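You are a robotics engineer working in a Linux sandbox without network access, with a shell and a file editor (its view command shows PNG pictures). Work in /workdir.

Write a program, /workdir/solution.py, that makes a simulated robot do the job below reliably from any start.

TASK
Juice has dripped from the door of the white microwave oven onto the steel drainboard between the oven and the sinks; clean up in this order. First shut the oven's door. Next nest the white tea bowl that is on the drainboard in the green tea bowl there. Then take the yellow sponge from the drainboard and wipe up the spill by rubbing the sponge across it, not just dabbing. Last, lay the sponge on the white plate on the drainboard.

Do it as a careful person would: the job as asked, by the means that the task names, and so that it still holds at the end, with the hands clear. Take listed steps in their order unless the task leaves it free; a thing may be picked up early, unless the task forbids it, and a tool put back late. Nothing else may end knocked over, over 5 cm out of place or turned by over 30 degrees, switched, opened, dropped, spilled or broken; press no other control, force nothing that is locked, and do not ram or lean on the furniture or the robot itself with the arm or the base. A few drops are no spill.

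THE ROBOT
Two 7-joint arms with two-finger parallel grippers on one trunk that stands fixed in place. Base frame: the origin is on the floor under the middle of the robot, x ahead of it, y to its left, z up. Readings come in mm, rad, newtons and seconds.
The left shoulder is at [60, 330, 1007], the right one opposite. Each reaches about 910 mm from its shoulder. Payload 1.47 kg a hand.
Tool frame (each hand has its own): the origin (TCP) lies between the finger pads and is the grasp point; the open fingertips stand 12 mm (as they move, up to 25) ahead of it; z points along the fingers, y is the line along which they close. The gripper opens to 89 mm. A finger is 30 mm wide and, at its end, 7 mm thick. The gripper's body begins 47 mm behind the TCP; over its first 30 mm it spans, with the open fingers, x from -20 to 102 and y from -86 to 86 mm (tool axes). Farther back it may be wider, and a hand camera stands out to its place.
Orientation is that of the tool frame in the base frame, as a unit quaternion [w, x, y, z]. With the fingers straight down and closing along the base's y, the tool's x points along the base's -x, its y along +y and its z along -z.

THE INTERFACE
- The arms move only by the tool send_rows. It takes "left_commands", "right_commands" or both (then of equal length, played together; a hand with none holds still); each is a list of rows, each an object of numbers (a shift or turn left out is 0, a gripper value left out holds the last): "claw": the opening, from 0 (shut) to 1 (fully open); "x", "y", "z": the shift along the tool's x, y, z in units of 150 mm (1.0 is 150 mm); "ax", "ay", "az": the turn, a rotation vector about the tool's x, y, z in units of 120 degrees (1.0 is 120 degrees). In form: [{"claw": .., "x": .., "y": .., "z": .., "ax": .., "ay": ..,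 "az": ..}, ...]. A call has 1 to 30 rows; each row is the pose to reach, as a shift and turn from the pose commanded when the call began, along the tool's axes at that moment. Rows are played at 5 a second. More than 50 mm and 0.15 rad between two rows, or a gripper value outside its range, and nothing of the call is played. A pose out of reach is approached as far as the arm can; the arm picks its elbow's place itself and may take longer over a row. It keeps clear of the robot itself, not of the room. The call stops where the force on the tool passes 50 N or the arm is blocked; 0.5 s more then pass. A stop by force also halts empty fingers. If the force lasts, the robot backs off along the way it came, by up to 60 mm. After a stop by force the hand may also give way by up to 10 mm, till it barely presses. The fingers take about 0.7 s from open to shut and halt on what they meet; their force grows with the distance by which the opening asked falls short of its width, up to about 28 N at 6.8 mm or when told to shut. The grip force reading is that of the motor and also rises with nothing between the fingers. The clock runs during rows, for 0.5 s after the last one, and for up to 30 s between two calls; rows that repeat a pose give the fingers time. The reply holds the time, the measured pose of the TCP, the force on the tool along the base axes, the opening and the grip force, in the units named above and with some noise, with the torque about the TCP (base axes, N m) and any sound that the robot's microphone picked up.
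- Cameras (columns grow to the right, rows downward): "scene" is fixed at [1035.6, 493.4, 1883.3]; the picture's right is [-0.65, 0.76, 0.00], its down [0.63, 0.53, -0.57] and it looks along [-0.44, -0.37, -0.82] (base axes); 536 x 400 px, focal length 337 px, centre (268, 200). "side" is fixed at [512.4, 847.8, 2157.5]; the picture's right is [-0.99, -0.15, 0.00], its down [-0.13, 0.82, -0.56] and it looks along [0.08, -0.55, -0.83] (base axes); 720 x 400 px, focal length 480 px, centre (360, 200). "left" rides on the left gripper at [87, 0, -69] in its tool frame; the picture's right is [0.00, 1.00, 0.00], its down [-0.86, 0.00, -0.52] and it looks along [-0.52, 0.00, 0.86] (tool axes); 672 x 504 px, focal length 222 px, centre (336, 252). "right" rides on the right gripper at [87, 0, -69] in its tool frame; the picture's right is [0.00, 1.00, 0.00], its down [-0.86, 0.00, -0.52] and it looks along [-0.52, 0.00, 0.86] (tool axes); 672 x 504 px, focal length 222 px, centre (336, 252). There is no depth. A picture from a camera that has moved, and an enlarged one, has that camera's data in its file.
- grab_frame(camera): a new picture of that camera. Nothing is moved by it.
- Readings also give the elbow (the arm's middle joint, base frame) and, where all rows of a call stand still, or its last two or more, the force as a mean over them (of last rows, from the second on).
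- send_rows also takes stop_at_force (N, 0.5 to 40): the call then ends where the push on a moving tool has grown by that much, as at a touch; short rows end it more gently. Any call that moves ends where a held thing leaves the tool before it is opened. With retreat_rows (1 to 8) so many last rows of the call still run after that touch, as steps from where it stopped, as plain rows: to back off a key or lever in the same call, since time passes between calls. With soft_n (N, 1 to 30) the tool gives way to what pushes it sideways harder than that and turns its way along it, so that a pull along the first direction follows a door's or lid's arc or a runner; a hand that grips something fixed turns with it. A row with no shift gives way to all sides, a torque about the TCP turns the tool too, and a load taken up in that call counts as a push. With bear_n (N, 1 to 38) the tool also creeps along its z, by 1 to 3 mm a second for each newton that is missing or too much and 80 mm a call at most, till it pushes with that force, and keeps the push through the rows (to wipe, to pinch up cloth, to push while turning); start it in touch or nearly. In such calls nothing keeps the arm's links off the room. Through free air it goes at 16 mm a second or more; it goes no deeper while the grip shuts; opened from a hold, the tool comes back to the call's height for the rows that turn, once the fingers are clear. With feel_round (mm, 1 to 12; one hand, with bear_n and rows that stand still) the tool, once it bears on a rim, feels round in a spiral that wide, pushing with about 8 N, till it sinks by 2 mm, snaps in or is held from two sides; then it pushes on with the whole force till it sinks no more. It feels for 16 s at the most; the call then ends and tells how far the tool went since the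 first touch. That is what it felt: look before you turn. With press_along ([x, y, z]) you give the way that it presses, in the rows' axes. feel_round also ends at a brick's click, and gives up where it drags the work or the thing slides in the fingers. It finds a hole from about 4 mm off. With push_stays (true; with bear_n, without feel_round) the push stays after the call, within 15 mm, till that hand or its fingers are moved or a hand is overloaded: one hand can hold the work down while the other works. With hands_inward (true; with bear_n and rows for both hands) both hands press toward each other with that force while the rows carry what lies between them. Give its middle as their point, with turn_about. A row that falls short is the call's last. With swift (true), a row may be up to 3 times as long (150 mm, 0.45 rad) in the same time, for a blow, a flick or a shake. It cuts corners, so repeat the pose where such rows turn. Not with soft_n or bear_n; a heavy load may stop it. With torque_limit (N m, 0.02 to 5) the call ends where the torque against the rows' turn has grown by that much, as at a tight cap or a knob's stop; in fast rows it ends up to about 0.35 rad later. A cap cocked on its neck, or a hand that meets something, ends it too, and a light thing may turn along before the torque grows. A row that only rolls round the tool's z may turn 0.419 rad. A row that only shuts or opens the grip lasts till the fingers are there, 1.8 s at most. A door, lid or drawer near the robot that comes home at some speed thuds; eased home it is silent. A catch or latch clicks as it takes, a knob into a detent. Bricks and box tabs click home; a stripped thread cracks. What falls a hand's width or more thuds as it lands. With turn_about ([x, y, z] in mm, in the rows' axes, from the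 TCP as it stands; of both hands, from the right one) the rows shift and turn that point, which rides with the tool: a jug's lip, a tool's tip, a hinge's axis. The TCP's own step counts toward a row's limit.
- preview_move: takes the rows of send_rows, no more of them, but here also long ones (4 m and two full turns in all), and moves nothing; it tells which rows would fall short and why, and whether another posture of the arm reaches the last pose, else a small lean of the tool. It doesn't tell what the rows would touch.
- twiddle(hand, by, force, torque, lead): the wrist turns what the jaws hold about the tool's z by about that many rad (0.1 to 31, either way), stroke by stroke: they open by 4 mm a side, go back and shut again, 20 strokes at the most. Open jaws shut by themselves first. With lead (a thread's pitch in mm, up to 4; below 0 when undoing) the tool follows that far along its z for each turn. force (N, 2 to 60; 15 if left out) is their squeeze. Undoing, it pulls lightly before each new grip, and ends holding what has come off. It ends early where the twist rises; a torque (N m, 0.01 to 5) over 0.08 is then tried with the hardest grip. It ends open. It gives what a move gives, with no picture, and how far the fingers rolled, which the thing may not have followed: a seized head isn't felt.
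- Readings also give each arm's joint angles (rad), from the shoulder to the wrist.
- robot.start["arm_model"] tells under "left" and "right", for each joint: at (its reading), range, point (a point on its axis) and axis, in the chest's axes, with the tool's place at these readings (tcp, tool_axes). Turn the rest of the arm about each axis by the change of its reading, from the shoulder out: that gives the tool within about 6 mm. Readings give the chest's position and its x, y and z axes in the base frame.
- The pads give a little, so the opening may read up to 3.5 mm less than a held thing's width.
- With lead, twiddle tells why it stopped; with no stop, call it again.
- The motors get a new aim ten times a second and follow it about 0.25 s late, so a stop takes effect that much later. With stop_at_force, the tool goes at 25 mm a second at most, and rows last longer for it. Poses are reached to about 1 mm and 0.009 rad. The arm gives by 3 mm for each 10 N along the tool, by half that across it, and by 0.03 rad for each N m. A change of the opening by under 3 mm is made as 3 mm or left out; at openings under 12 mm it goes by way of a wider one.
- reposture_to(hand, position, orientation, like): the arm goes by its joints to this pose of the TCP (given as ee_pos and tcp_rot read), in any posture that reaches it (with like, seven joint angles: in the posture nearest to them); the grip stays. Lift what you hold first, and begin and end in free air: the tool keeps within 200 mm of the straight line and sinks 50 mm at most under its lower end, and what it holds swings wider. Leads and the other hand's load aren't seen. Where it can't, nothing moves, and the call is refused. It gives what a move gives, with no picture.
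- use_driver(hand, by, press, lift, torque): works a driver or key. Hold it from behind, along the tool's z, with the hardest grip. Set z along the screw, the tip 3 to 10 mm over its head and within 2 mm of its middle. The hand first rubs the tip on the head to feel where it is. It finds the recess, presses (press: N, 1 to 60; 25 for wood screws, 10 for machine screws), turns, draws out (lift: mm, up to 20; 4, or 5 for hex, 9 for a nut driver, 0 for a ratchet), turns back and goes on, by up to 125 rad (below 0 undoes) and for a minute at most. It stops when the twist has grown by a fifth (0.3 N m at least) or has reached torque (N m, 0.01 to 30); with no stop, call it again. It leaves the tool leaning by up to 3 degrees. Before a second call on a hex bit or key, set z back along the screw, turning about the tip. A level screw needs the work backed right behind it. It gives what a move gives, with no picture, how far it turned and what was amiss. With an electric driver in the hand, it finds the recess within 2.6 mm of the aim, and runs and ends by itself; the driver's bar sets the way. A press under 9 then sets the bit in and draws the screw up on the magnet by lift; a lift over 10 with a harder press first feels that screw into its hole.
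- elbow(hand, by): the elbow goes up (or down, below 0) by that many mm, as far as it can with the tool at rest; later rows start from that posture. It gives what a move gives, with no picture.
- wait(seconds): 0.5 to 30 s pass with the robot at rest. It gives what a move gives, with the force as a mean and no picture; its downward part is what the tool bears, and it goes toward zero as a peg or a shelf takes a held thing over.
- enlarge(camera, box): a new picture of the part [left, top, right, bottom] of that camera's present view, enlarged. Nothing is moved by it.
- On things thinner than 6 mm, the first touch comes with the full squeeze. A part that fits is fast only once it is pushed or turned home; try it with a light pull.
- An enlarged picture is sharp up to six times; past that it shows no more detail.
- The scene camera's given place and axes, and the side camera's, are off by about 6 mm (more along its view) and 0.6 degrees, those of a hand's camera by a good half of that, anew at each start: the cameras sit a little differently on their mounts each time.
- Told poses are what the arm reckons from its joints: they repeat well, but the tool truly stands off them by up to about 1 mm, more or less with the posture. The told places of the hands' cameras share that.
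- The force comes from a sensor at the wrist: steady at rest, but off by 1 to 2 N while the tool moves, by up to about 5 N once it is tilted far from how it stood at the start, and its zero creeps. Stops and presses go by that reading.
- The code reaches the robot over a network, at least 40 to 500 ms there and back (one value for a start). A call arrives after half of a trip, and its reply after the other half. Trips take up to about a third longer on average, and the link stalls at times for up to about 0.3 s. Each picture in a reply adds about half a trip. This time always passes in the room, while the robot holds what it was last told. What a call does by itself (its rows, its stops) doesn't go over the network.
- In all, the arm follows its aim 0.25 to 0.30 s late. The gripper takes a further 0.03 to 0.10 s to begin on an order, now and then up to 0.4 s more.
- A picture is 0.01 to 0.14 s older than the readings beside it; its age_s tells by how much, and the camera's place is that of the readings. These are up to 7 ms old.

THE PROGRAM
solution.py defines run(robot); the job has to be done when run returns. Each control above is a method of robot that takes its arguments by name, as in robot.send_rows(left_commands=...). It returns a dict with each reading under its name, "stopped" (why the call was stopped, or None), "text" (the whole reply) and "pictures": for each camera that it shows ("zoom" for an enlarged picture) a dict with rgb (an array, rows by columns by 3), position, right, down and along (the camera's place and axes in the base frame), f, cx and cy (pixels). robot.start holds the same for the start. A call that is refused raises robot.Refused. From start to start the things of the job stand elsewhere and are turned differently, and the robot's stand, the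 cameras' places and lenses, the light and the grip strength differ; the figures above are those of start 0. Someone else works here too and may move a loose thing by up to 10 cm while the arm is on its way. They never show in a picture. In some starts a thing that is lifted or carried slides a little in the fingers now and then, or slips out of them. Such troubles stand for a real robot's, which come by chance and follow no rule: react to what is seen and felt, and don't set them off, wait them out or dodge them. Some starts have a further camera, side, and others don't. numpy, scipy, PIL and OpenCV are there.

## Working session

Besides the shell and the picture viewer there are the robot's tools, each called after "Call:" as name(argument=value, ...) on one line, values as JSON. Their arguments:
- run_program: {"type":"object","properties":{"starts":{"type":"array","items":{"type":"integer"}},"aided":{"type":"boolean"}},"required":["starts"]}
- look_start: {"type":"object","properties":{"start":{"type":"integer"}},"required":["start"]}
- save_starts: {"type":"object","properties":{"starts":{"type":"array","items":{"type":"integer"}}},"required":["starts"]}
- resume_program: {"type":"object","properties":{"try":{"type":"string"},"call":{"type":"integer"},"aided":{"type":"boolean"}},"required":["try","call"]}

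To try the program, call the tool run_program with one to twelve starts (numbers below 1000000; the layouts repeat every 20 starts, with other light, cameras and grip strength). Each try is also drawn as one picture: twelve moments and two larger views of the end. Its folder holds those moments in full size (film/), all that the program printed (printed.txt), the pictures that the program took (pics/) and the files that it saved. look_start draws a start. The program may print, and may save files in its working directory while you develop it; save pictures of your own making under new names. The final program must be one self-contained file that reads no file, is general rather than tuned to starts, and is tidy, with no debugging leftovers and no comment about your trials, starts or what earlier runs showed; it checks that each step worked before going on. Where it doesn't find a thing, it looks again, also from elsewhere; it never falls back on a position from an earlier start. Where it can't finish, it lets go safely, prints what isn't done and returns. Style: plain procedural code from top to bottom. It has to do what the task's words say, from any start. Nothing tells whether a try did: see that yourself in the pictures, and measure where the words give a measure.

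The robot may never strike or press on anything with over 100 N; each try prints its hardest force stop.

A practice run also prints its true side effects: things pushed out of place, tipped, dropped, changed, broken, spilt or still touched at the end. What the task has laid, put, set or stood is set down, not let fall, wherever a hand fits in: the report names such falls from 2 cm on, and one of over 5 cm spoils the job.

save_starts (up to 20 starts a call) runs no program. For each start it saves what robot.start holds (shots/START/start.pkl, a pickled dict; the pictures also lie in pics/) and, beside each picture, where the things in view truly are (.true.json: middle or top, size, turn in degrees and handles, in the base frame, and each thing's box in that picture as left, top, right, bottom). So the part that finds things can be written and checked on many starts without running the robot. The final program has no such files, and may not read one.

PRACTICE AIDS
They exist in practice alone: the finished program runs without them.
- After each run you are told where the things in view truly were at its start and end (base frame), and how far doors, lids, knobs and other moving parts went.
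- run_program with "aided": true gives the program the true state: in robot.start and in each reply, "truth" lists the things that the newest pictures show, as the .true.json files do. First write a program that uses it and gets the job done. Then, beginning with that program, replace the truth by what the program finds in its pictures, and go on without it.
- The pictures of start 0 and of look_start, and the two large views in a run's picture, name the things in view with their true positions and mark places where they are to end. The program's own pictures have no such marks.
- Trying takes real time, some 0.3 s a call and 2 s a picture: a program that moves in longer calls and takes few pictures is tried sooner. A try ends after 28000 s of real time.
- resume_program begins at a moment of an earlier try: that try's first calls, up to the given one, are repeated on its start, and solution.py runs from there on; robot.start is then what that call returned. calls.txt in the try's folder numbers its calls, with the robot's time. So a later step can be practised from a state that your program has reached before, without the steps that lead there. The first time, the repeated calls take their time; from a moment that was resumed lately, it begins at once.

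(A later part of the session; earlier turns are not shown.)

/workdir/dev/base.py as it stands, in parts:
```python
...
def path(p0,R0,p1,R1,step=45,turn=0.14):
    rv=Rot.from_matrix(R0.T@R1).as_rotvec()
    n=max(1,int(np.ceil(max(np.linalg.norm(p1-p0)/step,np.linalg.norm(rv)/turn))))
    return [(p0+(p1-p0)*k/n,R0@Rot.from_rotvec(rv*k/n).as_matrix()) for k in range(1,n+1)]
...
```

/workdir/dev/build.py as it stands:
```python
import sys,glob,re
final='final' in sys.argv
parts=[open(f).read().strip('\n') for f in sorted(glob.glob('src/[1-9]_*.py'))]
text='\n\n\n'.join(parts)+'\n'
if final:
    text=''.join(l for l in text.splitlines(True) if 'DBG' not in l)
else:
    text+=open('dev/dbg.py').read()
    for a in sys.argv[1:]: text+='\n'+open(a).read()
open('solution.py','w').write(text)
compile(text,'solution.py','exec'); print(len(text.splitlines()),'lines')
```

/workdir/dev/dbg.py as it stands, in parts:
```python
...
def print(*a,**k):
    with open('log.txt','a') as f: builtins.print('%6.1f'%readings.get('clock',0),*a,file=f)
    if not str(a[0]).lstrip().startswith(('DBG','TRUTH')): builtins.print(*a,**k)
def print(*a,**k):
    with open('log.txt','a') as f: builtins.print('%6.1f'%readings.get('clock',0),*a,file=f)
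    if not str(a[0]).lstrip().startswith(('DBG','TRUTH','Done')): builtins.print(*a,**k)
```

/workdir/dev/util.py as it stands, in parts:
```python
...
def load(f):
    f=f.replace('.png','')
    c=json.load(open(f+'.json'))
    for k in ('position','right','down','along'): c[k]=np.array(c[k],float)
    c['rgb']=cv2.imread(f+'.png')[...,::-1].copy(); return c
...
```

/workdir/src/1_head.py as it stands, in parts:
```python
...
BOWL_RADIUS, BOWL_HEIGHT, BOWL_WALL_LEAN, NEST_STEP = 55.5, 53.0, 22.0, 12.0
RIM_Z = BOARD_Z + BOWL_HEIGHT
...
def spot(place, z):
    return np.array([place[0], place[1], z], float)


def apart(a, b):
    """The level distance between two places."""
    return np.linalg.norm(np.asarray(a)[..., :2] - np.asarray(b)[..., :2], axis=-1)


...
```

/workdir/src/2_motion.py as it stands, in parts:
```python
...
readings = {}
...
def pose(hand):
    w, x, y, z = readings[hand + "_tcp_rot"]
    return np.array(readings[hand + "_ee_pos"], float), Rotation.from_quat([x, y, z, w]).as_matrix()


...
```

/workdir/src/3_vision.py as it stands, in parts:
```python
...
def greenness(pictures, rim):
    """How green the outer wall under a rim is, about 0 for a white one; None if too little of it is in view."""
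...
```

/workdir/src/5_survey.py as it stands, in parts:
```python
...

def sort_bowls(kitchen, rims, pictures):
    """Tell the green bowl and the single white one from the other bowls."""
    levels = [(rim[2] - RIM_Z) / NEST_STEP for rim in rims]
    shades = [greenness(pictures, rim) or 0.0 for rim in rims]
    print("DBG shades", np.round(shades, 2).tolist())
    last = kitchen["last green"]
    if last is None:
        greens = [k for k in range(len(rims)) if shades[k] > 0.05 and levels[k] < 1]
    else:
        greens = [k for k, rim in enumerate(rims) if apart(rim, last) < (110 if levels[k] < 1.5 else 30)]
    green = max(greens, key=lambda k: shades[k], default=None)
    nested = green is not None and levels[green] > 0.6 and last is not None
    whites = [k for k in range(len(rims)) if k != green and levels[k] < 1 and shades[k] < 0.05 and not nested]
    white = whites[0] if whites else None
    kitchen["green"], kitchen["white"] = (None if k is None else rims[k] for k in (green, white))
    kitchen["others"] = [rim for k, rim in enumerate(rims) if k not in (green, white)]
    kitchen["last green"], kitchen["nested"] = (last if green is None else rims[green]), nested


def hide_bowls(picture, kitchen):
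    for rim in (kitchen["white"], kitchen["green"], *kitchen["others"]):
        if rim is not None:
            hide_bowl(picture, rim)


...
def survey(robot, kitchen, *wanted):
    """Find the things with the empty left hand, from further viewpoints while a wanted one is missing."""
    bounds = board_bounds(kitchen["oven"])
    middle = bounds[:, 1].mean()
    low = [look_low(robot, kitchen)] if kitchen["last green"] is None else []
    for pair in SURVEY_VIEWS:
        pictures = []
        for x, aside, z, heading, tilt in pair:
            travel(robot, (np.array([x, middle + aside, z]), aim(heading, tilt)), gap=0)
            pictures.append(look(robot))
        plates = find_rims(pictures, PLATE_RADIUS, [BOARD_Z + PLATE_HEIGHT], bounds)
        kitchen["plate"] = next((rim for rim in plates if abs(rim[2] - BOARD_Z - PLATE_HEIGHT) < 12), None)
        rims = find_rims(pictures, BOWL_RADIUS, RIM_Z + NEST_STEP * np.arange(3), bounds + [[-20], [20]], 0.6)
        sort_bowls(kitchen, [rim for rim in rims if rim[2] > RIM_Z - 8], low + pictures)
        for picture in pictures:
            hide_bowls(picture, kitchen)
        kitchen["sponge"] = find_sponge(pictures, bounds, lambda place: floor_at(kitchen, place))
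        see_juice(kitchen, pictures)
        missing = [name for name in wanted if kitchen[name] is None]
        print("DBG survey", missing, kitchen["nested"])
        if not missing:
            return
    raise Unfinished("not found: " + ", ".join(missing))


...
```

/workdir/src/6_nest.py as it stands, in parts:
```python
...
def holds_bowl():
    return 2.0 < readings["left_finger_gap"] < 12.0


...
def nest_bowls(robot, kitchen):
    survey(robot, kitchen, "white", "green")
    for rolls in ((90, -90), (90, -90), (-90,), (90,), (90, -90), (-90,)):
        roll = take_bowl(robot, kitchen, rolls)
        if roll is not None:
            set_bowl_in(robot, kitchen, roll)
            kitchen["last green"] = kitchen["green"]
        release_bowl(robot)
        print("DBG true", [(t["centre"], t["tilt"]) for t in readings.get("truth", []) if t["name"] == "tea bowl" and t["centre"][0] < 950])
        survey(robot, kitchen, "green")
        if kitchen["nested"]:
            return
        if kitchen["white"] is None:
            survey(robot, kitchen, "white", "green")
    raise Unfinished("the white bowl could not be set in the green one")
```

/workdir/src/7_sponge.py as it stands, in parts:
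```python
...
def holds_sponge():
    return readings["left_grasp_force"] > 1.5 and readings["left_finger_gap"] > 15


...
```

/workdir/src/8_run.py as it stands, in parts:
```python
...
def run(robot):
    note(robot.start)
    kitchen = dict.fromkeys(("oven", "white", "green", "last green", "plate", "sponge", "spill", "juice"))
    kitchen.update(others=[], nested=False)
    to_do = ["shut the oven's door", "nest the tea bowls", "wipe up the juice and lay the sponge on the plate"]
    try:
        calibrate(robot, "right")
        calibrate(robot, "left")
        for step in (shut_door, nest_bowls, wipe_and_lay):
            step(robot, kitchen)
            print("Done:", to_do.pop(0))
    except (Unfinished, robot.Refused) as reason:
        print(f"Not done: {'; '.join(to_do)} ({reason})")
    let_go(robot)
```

View /workdir/dev/m1.png

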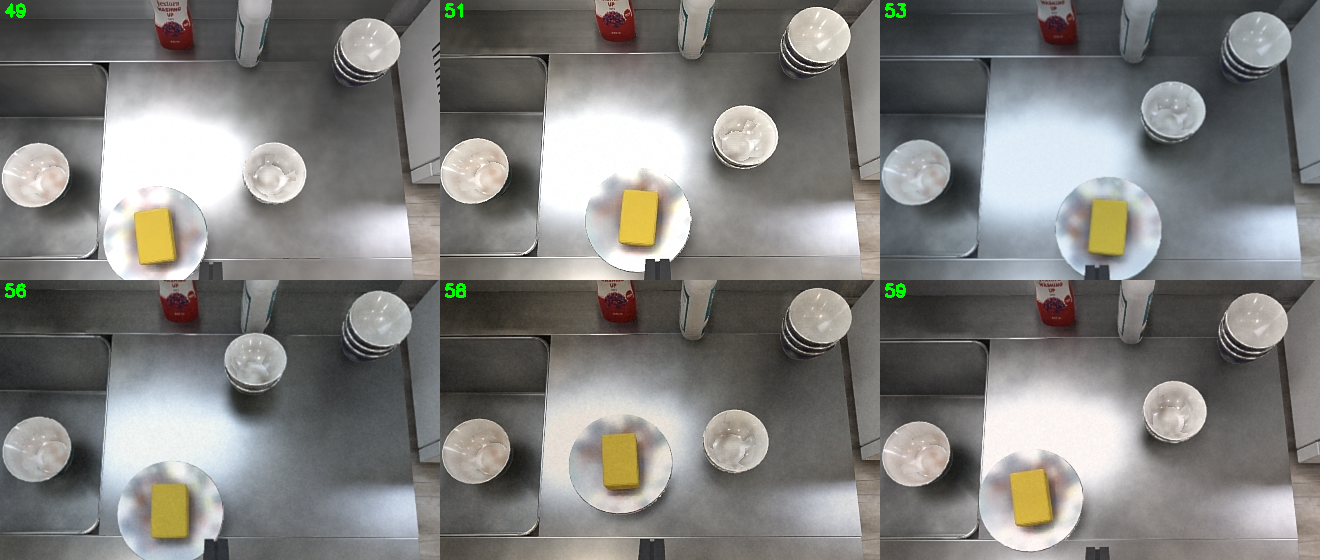

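```bash
cd /workdir; cat > dev/stats.py <<'E'
import glob,re,sys,numpy as np,json
sys.path.insert(0,'dev')
def truth(n):
    th={}
    for f in sorted(glob.glob(f'shots/{n%20}/pics/*.true.json')):
        for t in json.load(open(f))['things']: th.setdefault(t['name'],set()).add(tuple(t['centre']))
    return th
good=[];bad=[];close=[];pl=[];zs={'single':[],'nested':[],'stack':[]};sp=[];sh=[]
for pat in sys.argv[1:]:
  for d in sorted(glob.glob(f'runs/{pat}_start*')):
    n=int(d.split('start')[1]); T=truth(n); L=open(d+'/log.txt').read().split('\n')
    tb=[np.array(c) for c in T['tea bowl'] if c[2]>860]; hy=list(T['sponge'])[0][1]-517; tb.append(np.array([960,hy+147,901]))
    st=[l.split()[0] for l in L if 'DBG survey' in l]; nested=False
    for l in L:
        nested|='DBG inside' in l
        m=re.search(r'DBG rim ([\d.]+) \[(.*)\] ([\d.]+)',l)
        if m:
            p=np.array(m[2].split(),float); q=float(m[3]); s=l.split()[0] in st
            if m[1]=='97.0': pl.append(q)
            elif not s:
                close.append(q)
            else:
                c=min(tb,key=lambda c:np.linalg.norm(c[:2]-p[:2]))
                if np.linalg.norm(c[:2]-p[:2])<20: good.append(q); zs['stack' if c[0]>950 else 'nested' if nested else 'single'].append(p[2])
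                else: bad.append((n,p.round().astype(int).tolist(),q))
        m=re.search(r'DBG sponge \[.*\] ([\d.]+)',l)
        if m: sp.append(float(m[1]))
    sh.append(sorted(eval([l for l in L if 'shades' in l][0].split('shades')[1]))[-2:])
    w=[np.array(re.search(r'\[(.*)\]',l)[1].split(),float) for l in L if 'DBG rim 55.5' in l and l.split()[0] not in st][:4]
    k=sum('DBG rim 55.5' in l and l.split()[0] not in st for l in L)
    if k!=4 or sum('DBG take' in l for l in L)!=2 or sum('rim 97' in l and l.split()[0] not in st for l in L)!=1: print(n,'extra looks',k,sum('DBG take' in l for l in L),[x[:2].round().tolist() for x in w])
print('true rims',np.sort(good)[:6],'close',np.sort(close)[:6],'plate',np.sort(pl)[:5]); print('false',bad)
print({k:(min(v),max(v)) for k,v in zs.items() if v},'sponge err',np.sort(sp)[-5:],'green',min(s[1] for s in sh),'other',max(s[0] for s in sh))
E
python3 dev/stats.py 012 013; for d in runs/01[23]_start*; do grep "DBG door" $d/log.txt | sed 's/.*\] \([-0-9.]*\) \(True\|False\).*/\1/' | sort -n | tail -1; done | tr '\n' ' '; grep -h "DBG oven" runs/01[23]*/log.txt | awk '{print $NF}' | sort | head -3 | tr '\n' ' '
```

```text
49 extra looks 6 2 [[533.0, 170.0], [560.0, 251.0], [562.0, 253.0], [562.0, 253.0]]
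51 extra looks 6 2 [[549.0, 12.0], [597.0, -68.0], [598.0, -70.0], [597.0, -69.0]]
57 extra looks 6 2 [[577.0, 122.0], [616.0, 54.0], [617.0, 52.0], [616.0, 52.0]]
58 extra looks 6 2 [[559.0, 18.0], [650.0, -7.0], [654.0, -8.0], [654.0, -8.0]]
true rims [0.73 0.74 0.74 0.75 0.75 0.76] close [0.57 0.7  0.72 0.72 0.75 0.76] plate [0.75 0.76 0.77 0.78 0.79]
false [(44, [854, 357, 889], 0.62), (44, [858, 359, 885], 0.64), (47, [860, 410, 885], 0.67), (47, [861, 412, 887], 0.62), (48, [861, 312, 885], 0.63), (50, [866, 363, 889], 0.64), (51, [861, 311, 884], 0.64), (53, [862, 361, 887], 0.61), (54, [864, 411, 886], 0.63), (56, [869, 312, 887], 0.63), (56, [602, 324, 900], 0.61), (56, [606, 311, 895], 0.6), (59, [863, 361, 883], 0.62)]
{'single': (np.float64(900.8), np.float64(909.5)), 'nested': (np.float64(911.4), np.float64(920.5)), 'stack': (np.float64(922.8), np.float64(932.6))} sponge err [2.14 2.24 2.32 2.46 2.53] green 0.11 other -0.0
16.2 17.0 22.1 14.3 14.3 16.1 17.5 20.7 18.9 14.1 30.0 15.9 14.9 15.8 15.8 20.1 19.0 0.75)] 0.75)] 0.76)] 
```

```bash
cd /workdir; python3 - <<'E'
s=open('src/5_survey.py').read()
old=s[s.index("def sort_bowls("):s.index("def hide_bowls(")]
s=s.replace(old,'''def sort_bowls(kitchen, rims, pictures):
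    """Tell the green bowl and the single white one from the other bowls, and whether the two are nested."""
    last = kitchen["bare green"]
    levels = [(rim[2] - (RIM_Z if last is None else last[2])) / NEST_STEP for rim in rims]
    shades = [greenness(pictures, rim) or 0.0 for rim in rims]
    print("DBG shades", np.round(shades, 2).tolist(), np.round(levels, 2).tolist())
    if last is None:
        greens = [k for k in range(len(rims)) if shades[k] > 0.05 and levels[k] < 1]
    else:
        greens = [k for k, rim in enumerate(rims) if apart(rim, last) < (105 if levels[k] < 1.5 else 30)]
    green = max(greens, key=lambda k: shades[k], default=None)
    kitchen["nested"] = last is not None and green is not None and levels[green] > 0.5
    whites = [k for k in range(len(rims)) if k != green and levels[k] < 1 and shades[k] < 0.05]
    white = whites[0] if whites and not kitchen["nested"] else None
    kitchen["green"], kitchen["white"] = (None if k is None else rims[k] for k in (green, white))
    kitchen["others"] = [rim for k, rim in enumerate(rims) if k not in (green, white)]
    if green is not None:
        kitchen["bare green"] = rims[green] if last is None else spot(rims[green], last[2])


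''')
s=s.replace('"last green"','"bare green"').replace("bounds + [[-20], [20]], 0.6)","bounds + [[-20], [20]], 0.66)")
open('src/5_survey.py','w').write(s)
s=open('src/6_nest.py').read()
s=s.replace('kitchen["last green"] = kitchen["green"]','kitchen["bare green"] = spot(kitchen["green"], kitchen["bare green"][2])').replace('2.0 < readings["left_finger_gap"] < 12.0','1.2 < readings["left_finger_gap"] < 12.0')
open('src/6_nest.py','w').write(s)
s=open('src/8_run.py').read().replace('"last green"','"bare green"'); open('src/8_run.py','w').write(s)
E
cat > dev/fault.py <<'E'
import zlib
class Faulty:
    """Drops the load once at a random row (development only)."""
    def __init__(s,robot):
        s.r=robot; s.start=robot.start; s.Refused=robot.Refused
        s.rng=np.random.default_rng(zlib.crc32(np.ascontiguousarray(robot.start['pictures']['left']['rgb']).tobytes()))
        s.bowl=FAULT_BOWL and s.rng.uniform(0,1); s.sponge=FAULT_SPONGE and s.rng.integers(0,FAULT_SPONGE)+1
    def __getattr__(s,k): return getattr(s.r,k)
    def drop(s,rows,k,kw,wide,claw,what):
        s.r.send_rows(left_commands=rows[:k],**kw)
        s.r.send_rows(left_commands=[{'claw':wide/89}]*2)
        r=dict(s.r.send_rows(left_commands=[{'claw':claw/89}]*3)); r['stopped']='the held thing left the tool'
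        print('DBG FAULT',what,np.round(r['left_ee_pos']),r['left_finger_gap'],r['left_grasp_force'],[l for l in r['text'].split('\n') if 'heard' in l],[(t['centre'],t.get('tilt'),t.get('top_z')) for t in r.get('truth',[]) if t['name']==what and t['centre'][0]<950])
        return r
    def send_rows(s,**kw):
        rows=kw.get('left_commands')
        if rows and 'claw' not in rows[0]:
            rest={k:v for k,v in kw.items() if k!='left_commands'}
            p,R=pose('left'); end=p+R@np.array([rows[-1][k] for k in 'xyz'])*150
            if s.bowl and holds_bowl() and end[2]>960:
                k=max(1,int(np.ceil(s.bowl*len(rows)))); s.bowl=0
                return s.drop(rows,k,rest,16,0,'tea bowl')
            if s.sponge and holds_sponge() and not rest and min(p[2],end[2])>895:
                if s.sponge<=len(rows):
                    k=int(s.sponge); s.sponge=0
                    return s.drop(rows,k,rest,80,40,'sponge')
                s.sponge-=len(rows)
        return s.r.send_rows(**kw)
FAULT_BOWL,FAULT_SPONGE=True,62
_run,_nest=run,nest_bowls
def nest_bowls(robot,kitchen):
    try: _nest(robot,kitchen)
    except Unfinished as e: print('NEST FAILED',e)
def run(robot): _run(Faulty(robot))
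E
python3 dev/build.py dev/fault.py
```

```text
1292 lines
```

Call:
run_program(starts=[60,61,62,63,65,66,69,73], aided=true)

```text
start 60: the program ran to its end; ended at 256 s after 136 calls; force stops 0; side effects: none; picture: runs/014_start60/film.png
truly, at the start (base frame, mm): microwave door middle [650.0, -253.0, 946.0], turned to 30.0 degrees (shut 0.0, open 100.0); tea bowl middle [573.0, 16.0, 877.0], turned -82.0 degrees; tea bowl middle [888.0, 230.0, 877.0], turned 106.0 degrees; sponge middle [880.0, 420.0, 868.0]; plate middle [613.0, 415.0, 864.0], turned -99.0 degrees; microwave power dial middle [710.0, -498.0, 999.0], turned to 180.0 degrees (shut 0.0, open 180.0); microwave timer dial middle [710.0, -498.0, 902.0], turned to 0.0 degrees (shut 0.0, open 300.0)
truly, at the end (base frame, mm): microwave door middle [738.0, -269.0, 946.0], turned to -0.0 degrees (shut 0.0, open 100.0); tea bowl middle [893.0, 231.0, 891.0], turned -61.0 degrees; tea bowl middle [893.0, 231.0, 877.0], turned 105.0 degrees; sponge middle [615.0, 417.0, 877.0]; plate middle [613.0, 415.0, 864.0], turned -98.0 degrees; microwave power dial middle [710.0, -498.0, 999.0], turned to 180.0 degrees (shut 0.0, open 180.0); microwave timer dial middle [710.0, -498.0, 902.0], turned to 0.0 degrees (shut 0.0, open 300.0)
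truly, parts that move: microwave door turns from 0 (shut) to 100 (open) degrees: 30 at the start, -0 to 30 on the way, -0 at the end; microwave power dial turns from 0 (shut) to 180 (open) degrees: 180 at the start, 180 to 180 on the way, 180 at the end; microwave timer dial turns from 0 (shut) to 300 (open) degrees: 0 at the start, 0 to 0 on the way, 0 at the end; microwave turntable turns from 0 (shut) to 90 (open) degrees: 0 at the start, 0 to 0 on the way, 0 at the end; samovar switch turns from 0 (shut) to 90 (open) degrees: 0 at the start, 0 to 0 on the way, 0 at the end; samovar tap key turns from 0 (shut) to 90 (open) degrees: 0 at the start, 0 to 0 on the way, 0 at the end; glasswasher start button slides from 0 (shut) to 2 (open) mm: -0 at the start, -0 to -0 on the way, -0 at the end; glasswasher program dial turns from 0 (shut) to 240 (open) degrees: 0 at the start, 0 to 0 on the way, 0 at the end

start 61: the program ran to its end; ended at 240 s after 132 calls; force stops 0; side effects: none; picture: runs/014_start61/film.png
truly, at the start (base frame, mm): microwave door middle [650.0, -303.0, 946.0], turned to 30.0 degrees (shut 0.0, open 100.0); tea bowl middle [705.0, 185.0, 877.0], turned 169.0 degrees; tea bowl middle [886.0, 190.0, 877.0], turned 2.0 degrees; sponge middle [880.0, 370.0, 868.0]; plate middle [593.0, 388.0, 864.0], turned -95.0 degrees; microwave power dial middle [710.0, -549.0, 999.0], turned to 180.0 degrees (shut 0.0, open 180.0); microwave timer dial middle [710.0, -549.0, 902.0], turned to 0.0 degrees (shut 0.0, open 300.0)
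truly, at the end (base frame, mm): microwave door middle [738.0, -319.0, 946.0], turned to -0.0 degrees (shut 0.0, open 100.0); tea bowl middle [858.0, 202.0, 889.0], turned -171.0 degrees; tea bowl middle [858.0, 202.0, 877.0], turned 4.0 degrees; sponge middle [593.0, 388.0, 877.0]; plate middle [593.0, 388.0, 864.0], turned -95.0 degrees; microwave power dial middle [710.0, -549.0, 999.0], turned to 180.0 degrees (shut 0.0, open 180.0)
truly, parts that move: microwave door turns from 0 (shut) to 100 (open) degrees: 30 at the start, 0 to 30 on the way, -0 at the end; microwave power dial turns from 0 (shut) to 180 (open) degrees: 180 at the start, 180 to 180 on the way, 180 at the end; microwave timer dial turns from 0 (shut) to 300 (open) degrees: 0 at the start, 0 to 0 on the way, 0 at the end; microwave turntable turns from 0 (shut) to 90 (open) degrees: 0 at the start, 0 to 0 on the way, 0 at the end; samovar switch turns from 0 (shut) to 90 (open) degrees: 0 at the start, 0 to 0 on the way, 0 at the end; samovar tap key turns from 0 (shut) to 90 (open) degrees: 0 at the start, 0 to 0 on the way, 0 at the end; glasswasher start button slides from 0 (shut) to 2 (open) mm: -0 at the start, -0 to -0 on the way, -0 at the end; glasswasher program dial turns from 0 (shut) to 240 (open) degrees: 0 at the start, 0 to 0 on the way, 0 at the end

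start 62: the program ran to its end; ended at 242 s after 133 calls; force stops 0; side effects: none; picture: runs/014_start62/film.png
truly, at the start (base frame, mm): microwave door middle [650.0, -353.0, 946.0], turned to 30.0 degrees (shut 0.0, open 100.0); tea bowl middle [539.0, -65.0, 877.0], turned -173.0 degrees; tea bowl middle [830.0, 110.0, 877.0], turned -102.0 degrees; sponge middle [880.0, 320.0, 868.0]; plate middle [679.0, 356.0, 864.0], turned 4.0 degrees; microwave power dial middle [710.0, -599.0, 999.0], turned to 180.0 degrees (shut 0.0, open 180.0)
truly, at the end (base frame, mm): microwave door middle [738.0, -369.0, 946.0], turned to -0.0 degrees (shut 0.0, open 100.0); tea bowl middle [830.0, 110.0, 889.0], turned -134.0 degrees; tea bowl middle [830.0, 110.0, 877.0], turned -102.0 degrees; sponge middle [680.0, 357.0, 877.0]; plate middle [679.0, 356.0, 864.0], turned 4.0 degrees; microwave power dial middle [710.0, -599.0, 999.0], turned to 180.0 degrees (shut 0.0, open 180.0)
truly, parts that move: microwave door turns from 0 (shut) to 100 (open) degrees: 30 at the start, 0 to 30 on the way, -0 at the end; microwave power dial turns from 0 (shut) to 180 (open) degrees: 180 at the start, 180 to 180 on the way, 180 at the end; microwave timer dial turns from 0 (shut) to 300 (open) degrees: 0 at the start, 0 to 0 on the way, 0 at the end; microwave turntable turns from 0 (shut) to 90 (open) degrees: 0 at the start, 0 to 0 on the way, 0 at the end; samovar switch turns from 0 (shut) to 90 (open) degrees: 0 at the start, 0 to 0 on the way, 0 at the end; samovar tap key turns from 0 (shut) to 90 (open) degrees: 0 at the start, 0 to 0 on the way, 0 at the end; glasswasher start button slides from 0 (shut) to 2 (open) mm: -0 at the start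, -0 to -0 on the way, -0 at the end; glasswasher program dial turns from 0 (shut) to 240 (open) degrees: 0 at the start, 0 to 0 on the way, 0 at the end

start 63: the program ran to its end; ended at 278 s after 137 calls; force stops 0; side effects: none; picture: runs/014_start63/film.png
truly, at the start (base frame, mm): microwave door middle [650.0, -403.0, 946.0], turned to 30.0 degrees (shut 0.0, open 100.0); tea bowl middle [582.0, -114.0, 877.0], turned 83.0 degrees; tea bowl middle [780.0, 96.0, 877.0], turned -125.0 degrees; sponge middle [880.0, 270.0, 868.0]; plate middle [623.0, 329.0, 864.0], turned -35.0 degrees
truly, at the end (base frame, mm): microwave door middle [738.0, -419.0, 946.0], turned to -0.0 degrees (shut 0.0, open 100.0); tea bowl middle [779.0, 97.0, 889.0], turned 126.0 degrees; tea bowl middle [780.0, 96.0, 877.0], turned -125.0 degrees; sponge middle [625.0, 330.0, 877.0]; plate middle [623.0, 329.0, 864.0], turned -35.0 degrees; microwave power dial middle [710.0, -649.0, 999.0], turned to 180.0 degrees (shut 0.0, open 180.0)
truly, parts that move: microwave door turns from 0 (shut) to 100 (open) degrees: 30 at the start, -0 to 30 on the way, -0 at the end; microwave power dial turns from 0 (shut) to 180 (open) degrees: 180 at the start, 180 to 180 on the way, 180 at the end; water heater switch turns from 0 (shut) to 90 (open) degrees: 0 at the start, 0 to 0 on the way, 0 at the end; microwave timer dial turns from 0 (shut) to 300 (open) degrees: 0 at the start, 0 to 0 on the way, 0 at the end; microwave turntable turns from 0 (shut) to 90 (open) degrees: 0 at the start, 0 to 0 on the way, 0 at the end; samovar switch turns from 0 (shut) to 90 (open) degrees: 0 at the start, 0 to 0 on the way, 0 at the end; samovar tap key turns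 from 0 (shut) to 90 (open) degrees: 0 at the start, 0 to 0 on the way, 0 at the end; glasswasher start button slides from 0 (shut) to 2 (open) mm: -0 at the start, -0 to -0 on the way, -0 at the end

start 65: the program ran to its end; ended at 244 s after 132 calls; force stops 0; side effects: none; picture: runs/014_start65/film.png
truly, at the start (base frame, mm): microwave door middle [650.0, -353.0, 946.0], turned to 30.0 degrees (shut 0.0, open 100.0); tea bowl middle [661.0, 132.0, 877.0], turned -16.0 degrees; tea bowl middle [830.0, 110.0, 877.0], turned -102.0 degrees; sponge middle [880.0, 320.0, 868.0]; plate middle [635.0, 366.0, 864.0], turned 78.0 degrees; microwave power dial middle [710.0, -599.0, 999.0], turned to 180.0 degrees (shut 0.0, open 180.0)
truly, at the end (base frame, mm): microwave door middle [738.0, -369.0, 946.0], turned to -0.0 degrees (shut 0.0, open 100.0); tea bowl middle [815.0, 118.0, 890.0], turned -27.0 degrees; tea bowl middle [815.0, 118.0, 877.0], turned -111.0 degrees; sponge middle [636.0, 365.0, 877.0]; plate middle [635.0, 366.0, 864.0], turned 78.0 degrees; microwave power dial middle [710.0, -599.0, 999.0], turned to 180.0 degrees (shut 0.0, open 180.0)
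truly, parts that move: microwave door turns from 0 (shut) to 100 (open) degrees: 30 at the start, -0 to 30 on the way, -0 at the end; microwave power dial turns from 0 (shut) to 180 (open) degrees: 180 at the start, 180 to 180 on the way, 180 at the end; microwave timer dial turns from 0 (shut) to 300 (open) degrees: 0 at the start, 0 to 0 on the way, 0 at the end; microwave turntable turns from 0 (shut) to 90 (open) degrees: 0 at the start, 0 to 0 on the way, 0 at the end; samovar switch turns from 0 (shut) to 90 (open) degrees: 0 at the start, 0 to 0 on the way, 0 at the end; samovar tap key turns from 0 (shut) to 90 (open) degrees: 0 at the start, 0 to 0 on the way, 0 at the end; glasswasher start button slides from 0 (shut) to 2 (open) mm: -0 at the start, -0 to -0 on the way, -0 at the end; spray bottle trigger turns from 0 (shut) to 20 (open) degrees: -0 at the start, -0 to -0 on the way, -0 at the end

start 66: the program ran to its end; ended at 244 s after 133 calls; force stops 0; side effects: none; picture: runs/014_start66/film.png
truly, at the start (base frame, mm): microwave door middle [650.0, -253.0, 946.0], turned to 30.0 degrees (shut 0.0, open 100.0); tea bowl middle [591.0, 155.0, 877.0], turned 111.0 degrees; tea bowl middle [807.0, 297.0, 877.0], turned -2.0 degrees; sponge middle [880.0, 420.0, 868.0]; plate middle [621.0, 423.0, 864.0], turned -91.0 degrees; microwave power dial middle [710.0, -498.0, 999.0], turned to 180.0 degrees (shut 0.0, open 180.0); samovar tap key middle [770.0, -780.0, 1053.0], turned to 0.0 degrees (shut 0.0, open 90.0); microwave timer dial middle [710.0, -498.0, 902.0], turned to 0.0 degrees (shut 0.0, open 300.0); filled tea ball middle [540.0, -930.0, 837.0], turned 180.0 degrees; samovar drip tray middle [690.0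, -780.0, 811.0], turned -90.0 degrees; samovar switch middle [804.0, -713.0, 857.0], turned to 0.0 degrees (shut 0.0, open 90.0)
truly, at the end (base frame, mm): microwave door middle [738.0, -269.0, 946.0], turned to -0.0 degrees (shut 0.0, open 100.0); tea bowl middle [805.0, 298.0, 892.0], turned 123.0 degrees; tea bowl middle [807.0, 297.0, 877.0], turned -2.0 degrees; sponge middle [620.0, 424.0, 877.0]; plate middle [621.0, 423.0, 864.0], turned -91.0 degrees; microwave power dial middle [710.0, -498.0, 999.0], turned to 180.0 degrees (shut 0.0, open 180.0); microwave timer dial middle [710.0, -498.0, 902.0], turned to 0.0 degrees (shut 0.0, open 300.0)
truly, parts that move: microwave door turns from 0 (shut) to 100 (open) degrees: 30 at the start, -0 to 30 on the way, -0 at the end; microwave power dial turns from 0 (shut) to 180 (open) degrees: 180 at the start, 180 to 180 on the way, 180 at the end; samovar tap key turns from 0 (shut) to 90 (open) degrees: 0 at the start, 0 to 0 on the way, 0 at the end; microwave timer dial turns from 0 (shut) to 300 (open) degrees: 0 at the start, 0 to 0 on the way, 0 at the end; samovar switch turns from 0 (shut) to 90 (open) degrees: 0 at the start, 0 to 0 on the way, 0 at the end; microwave turntable turns from 0 (shut) to 90 (open) degrees: 0 at the start, 0 to 0 on the way, 0 at the end; glasswasher start button slides from 0 (shut) to 2 (open) mm: -0 at the start, -0 to -0 on the way, -0 at the end; glasswasher program dial turns from 0 (shut) to 240 (open) degrees: 0 at the start, 0 to 0 on the way, 0 at the end

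start 69: the program ran to its end; ended at 263 s after 129 calls; force stops 0; side effects: none; picture: runs/014_start69/film.png
truly, at the start (base frame, mm): microwave door middle [650.0, -303.0, 946.0], turned to 30.0 degrees (shut 0.0, open 100.0); tea bowl middle [537.0, 171.0, 877.0], turned -94.0 degrees; tea bowl middle [714.0, 188.0, 877.0], turned -23.0 degrees; sponge middle [880.0, 370.0, 868.0]; plate middle [603.0, 409.0, 864.0], turned -82.0 degrees; microwave power dial middle [710.0, -549.0, 999.0], turned to 180.0 degrees (shut 0.0, open 180.0); microwave timer dial middle [710.0, -549.0, 902.0], turned to 0.0 degrees (shut 0.0, open 300.0)
truly, at the end (base frame, mm): microwave door middle [738.0, -319.0, 946.0], turned to -0.0 degrees (shut 0.0, open 100.0); tea bowl middle [715.0, 176.0, 889.0], turned -102.0 degrees; tea bowl middle [716.0, 176.0, 877.0], turned -32.0 degrees; sponge middle [602.0, 408.0, 877.0]; plate middle [603.0, 409.0, 864.0], turned -82.0 degrees; microwave power dial middle [710.0, -549.0, 999.0], turned to 180.0 degrees (shut 0.0, open 180.0)
truly, parts that move: microwave door turns from 0 (shut) to 100 (open) degrees: 30 at the start, -0 to 30 on the way, -0 at the end; microwave power dial turns from 0 (shut) to 180 (open) degrees: 180 at the start, 180 to 180 on the way, 180 at the end; microwave timer dial turns from 0 (shut) to 300 (open) degrees: 0 at the start, 0 to 0 on the way, 0 at the end; microwave turntable turns from 0 (shut) to 90 (open) degrees: 0 at the start, 0 to 0 on the way, 0 at the end; samovar switch turns from 0 (shut) to 90 (open) degrees: 0 at the start, 0 to 0 on the way, 0 at the end; samovar tap key turns from 0 (shut) to 90 (open) degrees: 0 at the start, 0 to 0 on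 the way, 0 at the end; glasswasher start button slides from 0 (shut) to 2 (open) mm: -0 at the start, -0 to -0 on the way, -0 at the end; glasswasher program dial turns from 0 (shut) to 240 (open) degrees: 0 at the start, 0 to 0 on the way, 0 at the end

start 73: the program ran to its end; ended at 229 s after 127 calls; force stops 0; side effects: none; picture: runs/014_start73/film.png
truly, at the start (base frame, mm): microwave door middle [650.0, -303.0, 946.0], turned to 30.0 degrees (shut 0.0, open 100.0); tea bowl middle [568.0, 84.0, 877.0], turned 112.0 degrees; tea bowl middle [830.0, 160.0, 877.0], turned -102.0 degrees; sponge middle [880.0, 370.0, 868.0]; plate middle [617.0, 276.0, 864.0], turned -179.0 degrees; microwave power dial middle [710.0, -548.0, 999.0], turned to 180.0 degrees (shut 0.0, open 180.0)
truly, at the end (base frame, mm): microwave door middle [738.0, -319.0, 946.0], turned to -0.0 degrees (shut 0.0, open 100.0); tea bowl middle [829.0, 160.0, 889.0], turned 115.0 degrees; tea bowl middle [830.0, 160.0, 877.0], turned -102.0 degrees; sponge middle [617.0, 275.0, 877.0]; plate middle [617.0, 276.0, 864.0], turned -179.0 degrees; microwave power dial middle [710.0, -548.0, 999.0], turned to 180.0 degrees (shut 0.0, open 180.0)
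truly, parts that move: microwave door turns from 0 (shut) to 100 (open) degrees: 30 at the start, -0 to 30 on the way, -0 at the end; microwave power dial turns from 0 (shut) to 180 (open) degrees: 180 at the start, 180 to 180 on the way, 180 at the end; microwave timer dial turns from 0 (shut) to 300 (open) degrees: 0 at the start, 0 to 0 on the way, 0 at the end; microwave turntable turns from 0 (shut) to 90 (open) degrees: 0 at the start, 0 to 0 on the way, 0 at the end; samovar switch turns from 0 (shut) to 90 (open) degrees: 0 at the start, 0 to 0 on the way, 0 at the end; samovar tap key turns from 0 (shut) to 90 (open) degrees: 0 at the start, 0 to 0 on the way, 0 at the end; glasswasher start button slides from 0 (shut) to 2 (open) mm: -0 at the start, -0 to -0 on the way, -0 at the end; glasswasher program dial turns from 0 (shut) to 240 (open) degrees: 0 at the start, 0 to 0 on the way, 0 at the end
```

```bash
cd /workdir; cp solution.py dev/solution_fault_014.py; for d in runs/014_start*; do echo "$(basename $d) $(grep -c 'DBG survey' $d/log.txt) surveys; last juice $(grep 'DBG juice' $d/log.txt | tail -1 | awk '{print $4,$5}')"; grep "FAULT" $d/log.txt | sed 's/DBG FAULT//; s/\.0//g' | cut -c1-150; done
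```

```text
014_start60 7 surveys; last juice 0 1.0
  82  tea bowl [735. 219. 983.] 0 23.1 [] [([787, 212, 878], 5, None), ([892, 231, 877], 0, None)]
 206.1  sponge [710. 139. 905.] 40.9 2.5 [] [([714, 139, 868], None, 886)]
014_start61 5 surveys; last juice 0 1.0
  84  tea bowl [756. 204. 977.] 0 23.1 [] [([748, 212, 877], 0, None), ([858, 202, 877], 0, None)]
 178.1  sponge [784.  65. 906.] 39.5 2.8 [] [([785, 63, 868], None, 886)]
014_start62 5 surveys; last juice 0 1.0
  82.7  tea bowl [641.  57. 953.] 0 22.9 [] [([684, 55, 877], 0, None), ([830, 110, 877], 0, None)]
 156.4  sponge [700. 196. 949.] 40.1 0.2 [] [([692, 198, 868], None, 885)]
014_start63 5 surveys; last juice 0 1.0
  90.8  tea bowl [593.  46. 963.] 0 22.5 [] [([641, 41, 877], 0, None), ([780, 96, 877], 0, None)]
 169.4  sponge [878. 273. 959.] 39.9 0 [] [([871, 273, 868], None, 885)]
014_start65 5 surveys; last juice 0 1.0
  77.9  tea bowl [703. 134. 976.] 0 22.6 [] [([700, 126, 877], 0, None), ([815, 118, 877], 0, None)]
 193.5  sponge [622.  34. 916.] 40.3 0.1 [] [([626, 31, 868], None, 885)]
014_start66 5 surveys; last juice 0 1.0
  79.2  tea bowl [613. 257. 980.] 0 22.8 [] [([656, 237, 877], 0, None), ([807, 297, 877], 0, None)]
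 196.8  sponge [574. 124. 915.] 39.9 0.1 [] [([574, 124, 868], None, 885)]
014_start69 5 surveys; last juice 0 1.0
  86.2  tea bowl [609. 193. 977.] 0 22.6 [] [([607, 200, 877], 0, None), ([716, 176, 877], 0, None)]
 170.6  sponge [873. 346. 904.] 40.8 3 [] [([877, 345, 868], None, 886)]
014_start73 5 surveys; last juice 0 1.0
  76.9  tea bowl [657. 126. 978.] 0 22.8 [] [([702, 123, 877], 0, None), ([830, 160, 877], 0, None)]
 180.6  sponge [709.  67. 906.] 39.3 2.8 [] [([715, 64, 868], None, 886)]
```

```bash
cd /workdir; awk '$1>81 && $1<135' runs/014_start60/log.txt | grep -v "TRUTH\|rim 97\|DBG juice\|DBG sponge" | cut -c1-130 | head -32; echo; awk '$1>205' runs/014_start60/log.txt | grep -v "TRUTH\|DBG rim\|shades" | cut -c1-110 | head -12
```

```text
  82.0 DBG held [748.8 202.  915.7  -0.6   0.5] 0.99 off [0.9 1.2 8. ] 2.9
  82.0 DBG rim 55.5 [881.3 227.3 907.1] 0.84
  82.0 DBG FAULT tea bowl [735. 219. 983.] 0.0 23.1 [] [([787.0, 212.0, 878.0], 5, None), ([892.0, 231.0, 877.0], 0, None)]
  87.4 DBG stopped the held thing left the tool [734.9 219.3 983.1] [-0.4  0.  -0.2]
  91.6 DBG true [([787.0, 212.0, 878.0], 5), ([892.0, 231.0, 877.0], 0)]
  99.2 DBG rim 55.5 [891.6 238.3 908.4] 0.75
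  99.2 DBG rim 55.5 [957.3  59.9 930.8] 0.71
  99.2 DBG shades [0.0, -0.02] [-0.02, 1.85]
  99.2 DBG survey [] False
 106.3 DBG rim 55.5 [891.  238.1 909.1] 0.74
 106.3 DBG rim 55.5 [956.6  60.2 931.5] 0.74
 106.3 DBG shades [0.0, -0.01] [0.03, 1.91]
 106.3 DBG survey ['white'] False
 112.8 DBG rim 55.5 [891.6 236.6 909.8] 0.83
 112.8 DBG rim 55.5 [957.6  59.  931.8] 0.74
 112.8 DBG rim 55.5 [786.1 216.4 909.6] 0.73
 112.8 DBG shades [0.0, -0.01, 0.0] [0.1, 1.93, 0.08]
 112.8 DBG survey [] False
 118.6 DBG rim 55.5 [781.1 209.7 911.4] 0.59
 120.4 DBG rim 55.5 [777.3 208.5 912.8] 0.6
 125.7 DBG held [777.5 208.1 910.6   2.7   0.6] 0.98 off [-0.8  1.2  7.3] 3.6
 125.7 DBG carry 0 [707. 213. 933.] [695. 210. 933.]
 127.8 DBG held [752.6 202.8 919.4  -0.1   0.6] 0.99 off [-0.2  1.9  6.2] 3.6
 127.8 DBG rim 55.5 [886.5 228.5 906.9] 0.85
 131.6 DBG held [887.3 229.3 967.1   0.1   0.2] 0.99 off [-0.4  2.   8.1] 3.6
 131.6 DBG rim 55.5 [893.2 229.8 903.1] 0.88

 [787.  114.7 857. ]] -51.594069466353716 [0.8 0.5 3.5] [-1.  -0.3  6.5]
 [701.4 147.2 857. ]] 8.25469019004386 [ 1.2 -0.1  3.8] [-1.  -0.5  6.7]
 206.1 DBG carry 0 [736. 119. 905.] [775.  88. 905.]
 206.1 DBG FAULT sponge [710. 139. 905.] 40.9 2.5 [] [([714.0, 139.0, 868.0], None, 886.0)]
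 210.4 DBG stopped the held thing left the tool [709.6 138.9 905.2] [-1.1 -0.3  2.8]
 219.4 DBG sponge [717.4 143.3 867.5 184.9  -0.   -0. ] 1.61 [36, 36]
 219.4 DBG juice 0 0.73 [[650.7023646329651, 1.4197593244387576], [794.7023646329651, 131.41975932443876]]
 219.4 DBG survey [] True
 219.4 DBG take [717.4 143.3 867.5] 4.942623706473526 12.0 40
 224.4 DBG sponge [715.4 141.4 867.5   3.9   0.   -0. ] 0.32 [36]
 232.0 DBG carry 0 [646. 133. 915.] [580. 123. 915.]
 234.3 DBG juice 0 0.96 [[650.7023646329651, 1.4197593244387576], [794.7023646329651, 131.41975932443876]]
```

```bash
cd /workdir; awk '($1>70 && $1<82.5)||($1>120 && $1<140)' runs/014_start60/log.txt | grep "TRUTH.*bowl\|held\|inside" | grep -v "960.0" | cut -c1-120; grep camera runs/014_start60/log.txt; for d in runs/014_start*; do echo -n "$(basename $d): "; grep "DBG held" $d/log.txt | sed 's/.*off//' | tr '\n' ' ' | tr -s ' '; echo; done
```

```text
  78.3    TRUTH t 78.3 tea bowl [565.0, 20.0, 881.0] yaw -85.0 tilt 15 tcp [522.  45. 930.]
  78.3 DBG held [570.5  14.6 917.8   2.5  -2.2] 0.99 off [1.  1.4 3.8] 6.5
  82.0    TRUTH t 82.0 tea bowl [748.0, 202.0, 888.0] yaw -60.0 tilt 2 tcp [691. 211. 932.]
  82.0 DBG held [748.8 202.  915.7  -0.6   0.5] 0.99 off [0.9 1.2 8. ] 2.9
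 124.6    TRUTH t 124.6 tea bowl [782.0, 211.0, 878.0] yaw -63.0 tilt 6 tcp [722. 218. 914.]
 125.7    TRUTH t 125.7 tea bowl [776.0, 209.0, 884.0] yaw -63.0 tilt 3 tcp [720. 217. 926.]
 125.7 DBG held [777.5 208.1 910.6   2.7   0.6] 0.98 off [-0.8  1.2  7.3] 3.6
 127.8    TRUTH t 127.8 tea bowl [753.0, 204.0, 892.0] yaw -60.0 tilt 1 tcp [695. 209. 933.]
 127.8 DBG held [752.6 202.8 919.4  -0.1   0.6] 0.99 off [-0.2  1.9  6.2] 3.6
 131.6    TRUTH t 131.6 tea bowl [887.0, 230.0, 940.0] yaw -61.0 tilt 1 tcp [829. 237. 982.]
 131.6 DBG held [887.3 229.3 967.1   0.1   0.2] 0.99 off [-0.4  2.   8.1] 3.6
 135.3    TRUTH t 135.3 tea bowl [893.0, 230.0, 891.0] yaw -61.0 tilt 1 tcp [835. 237. 932.]
 135.3 DBG inside [834.8 236.9 931.9] [835.1 237.3 931. ] [-0.7  0.1  0.6]
   1.3 DBG camera [-1.8  2.8  3. ] 0.97 0.95
   3.5 DBG camera [-2.   1.   6.1] 0.99 0.92
014_start60:  [1. 1.4 3.8] 6.5 [0.9 1.2 8. ] 2.9 [-0.8 1.2 7.3] 3.6 [-0.2 1.9 6.2] 3.6 [-0.4 2. 8.1] 3.6 
014_start61:  [0.4 1.3 0.5] 7.6 [0.3 1.8 0.1] 7.6 [0.8 1.8 1.5] 2.8 [0.8 2.1 0.8] 2.8 [-0. 2.2 1.6] 2.8 
014_start62:  [0.6 1.5 0.7] 6.7 [1. 1.5 0.6] 6.7 [1.3 1.2 1. ] 7.2 [1.4 0.8 1.4] 7.2 [1.4 1.2 0.7] 7.2 
014_start63:  [-0.2 1.2 0.9] 4.3 [0.6 1.2 5.9] 2.6 [0.5 1.5 0.6] 7.3 [ 1.1 3.1 -1.3] 7.3 [1. 1.3 0.7] 7.3 
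014_start65:  [1.6 1.3 0.6] 7.6 [ 2.4 2.2 -0.1] 7.6 [ 2.9 3.1 -1.3] 6.5 [2.5 2. 0.1] 6.5 [2.5 2.1 1.5] 6.5 
014_start66:  [1.7 2.5 1.3] 3.6 [3.9 2. 4.9] 3.3 [ 0.2 1.7 -0. ] 2.7 [ 0.6 3. -0.8] 2.7 [-1. 2.5 0.9] 2.7 
014_start69:  [1. 1.8 2.1] 7.3 [0.7 1.7 1.1] 7.3 [ 2.7 4.1 -1.1] 3.9 [1.8 2.7 0.8] 3.9 [1.4 3.2 6.9] 2.9 
014_start73:  [2. 1.1 1.2] 6.3 [3.7 1.9 3.2] 4.0 [ 4.1 3.5 -0. ] 5.0 [3.9 3.3 0.4] 5.0 [3.2 2.5 2.9] 5.0 
```

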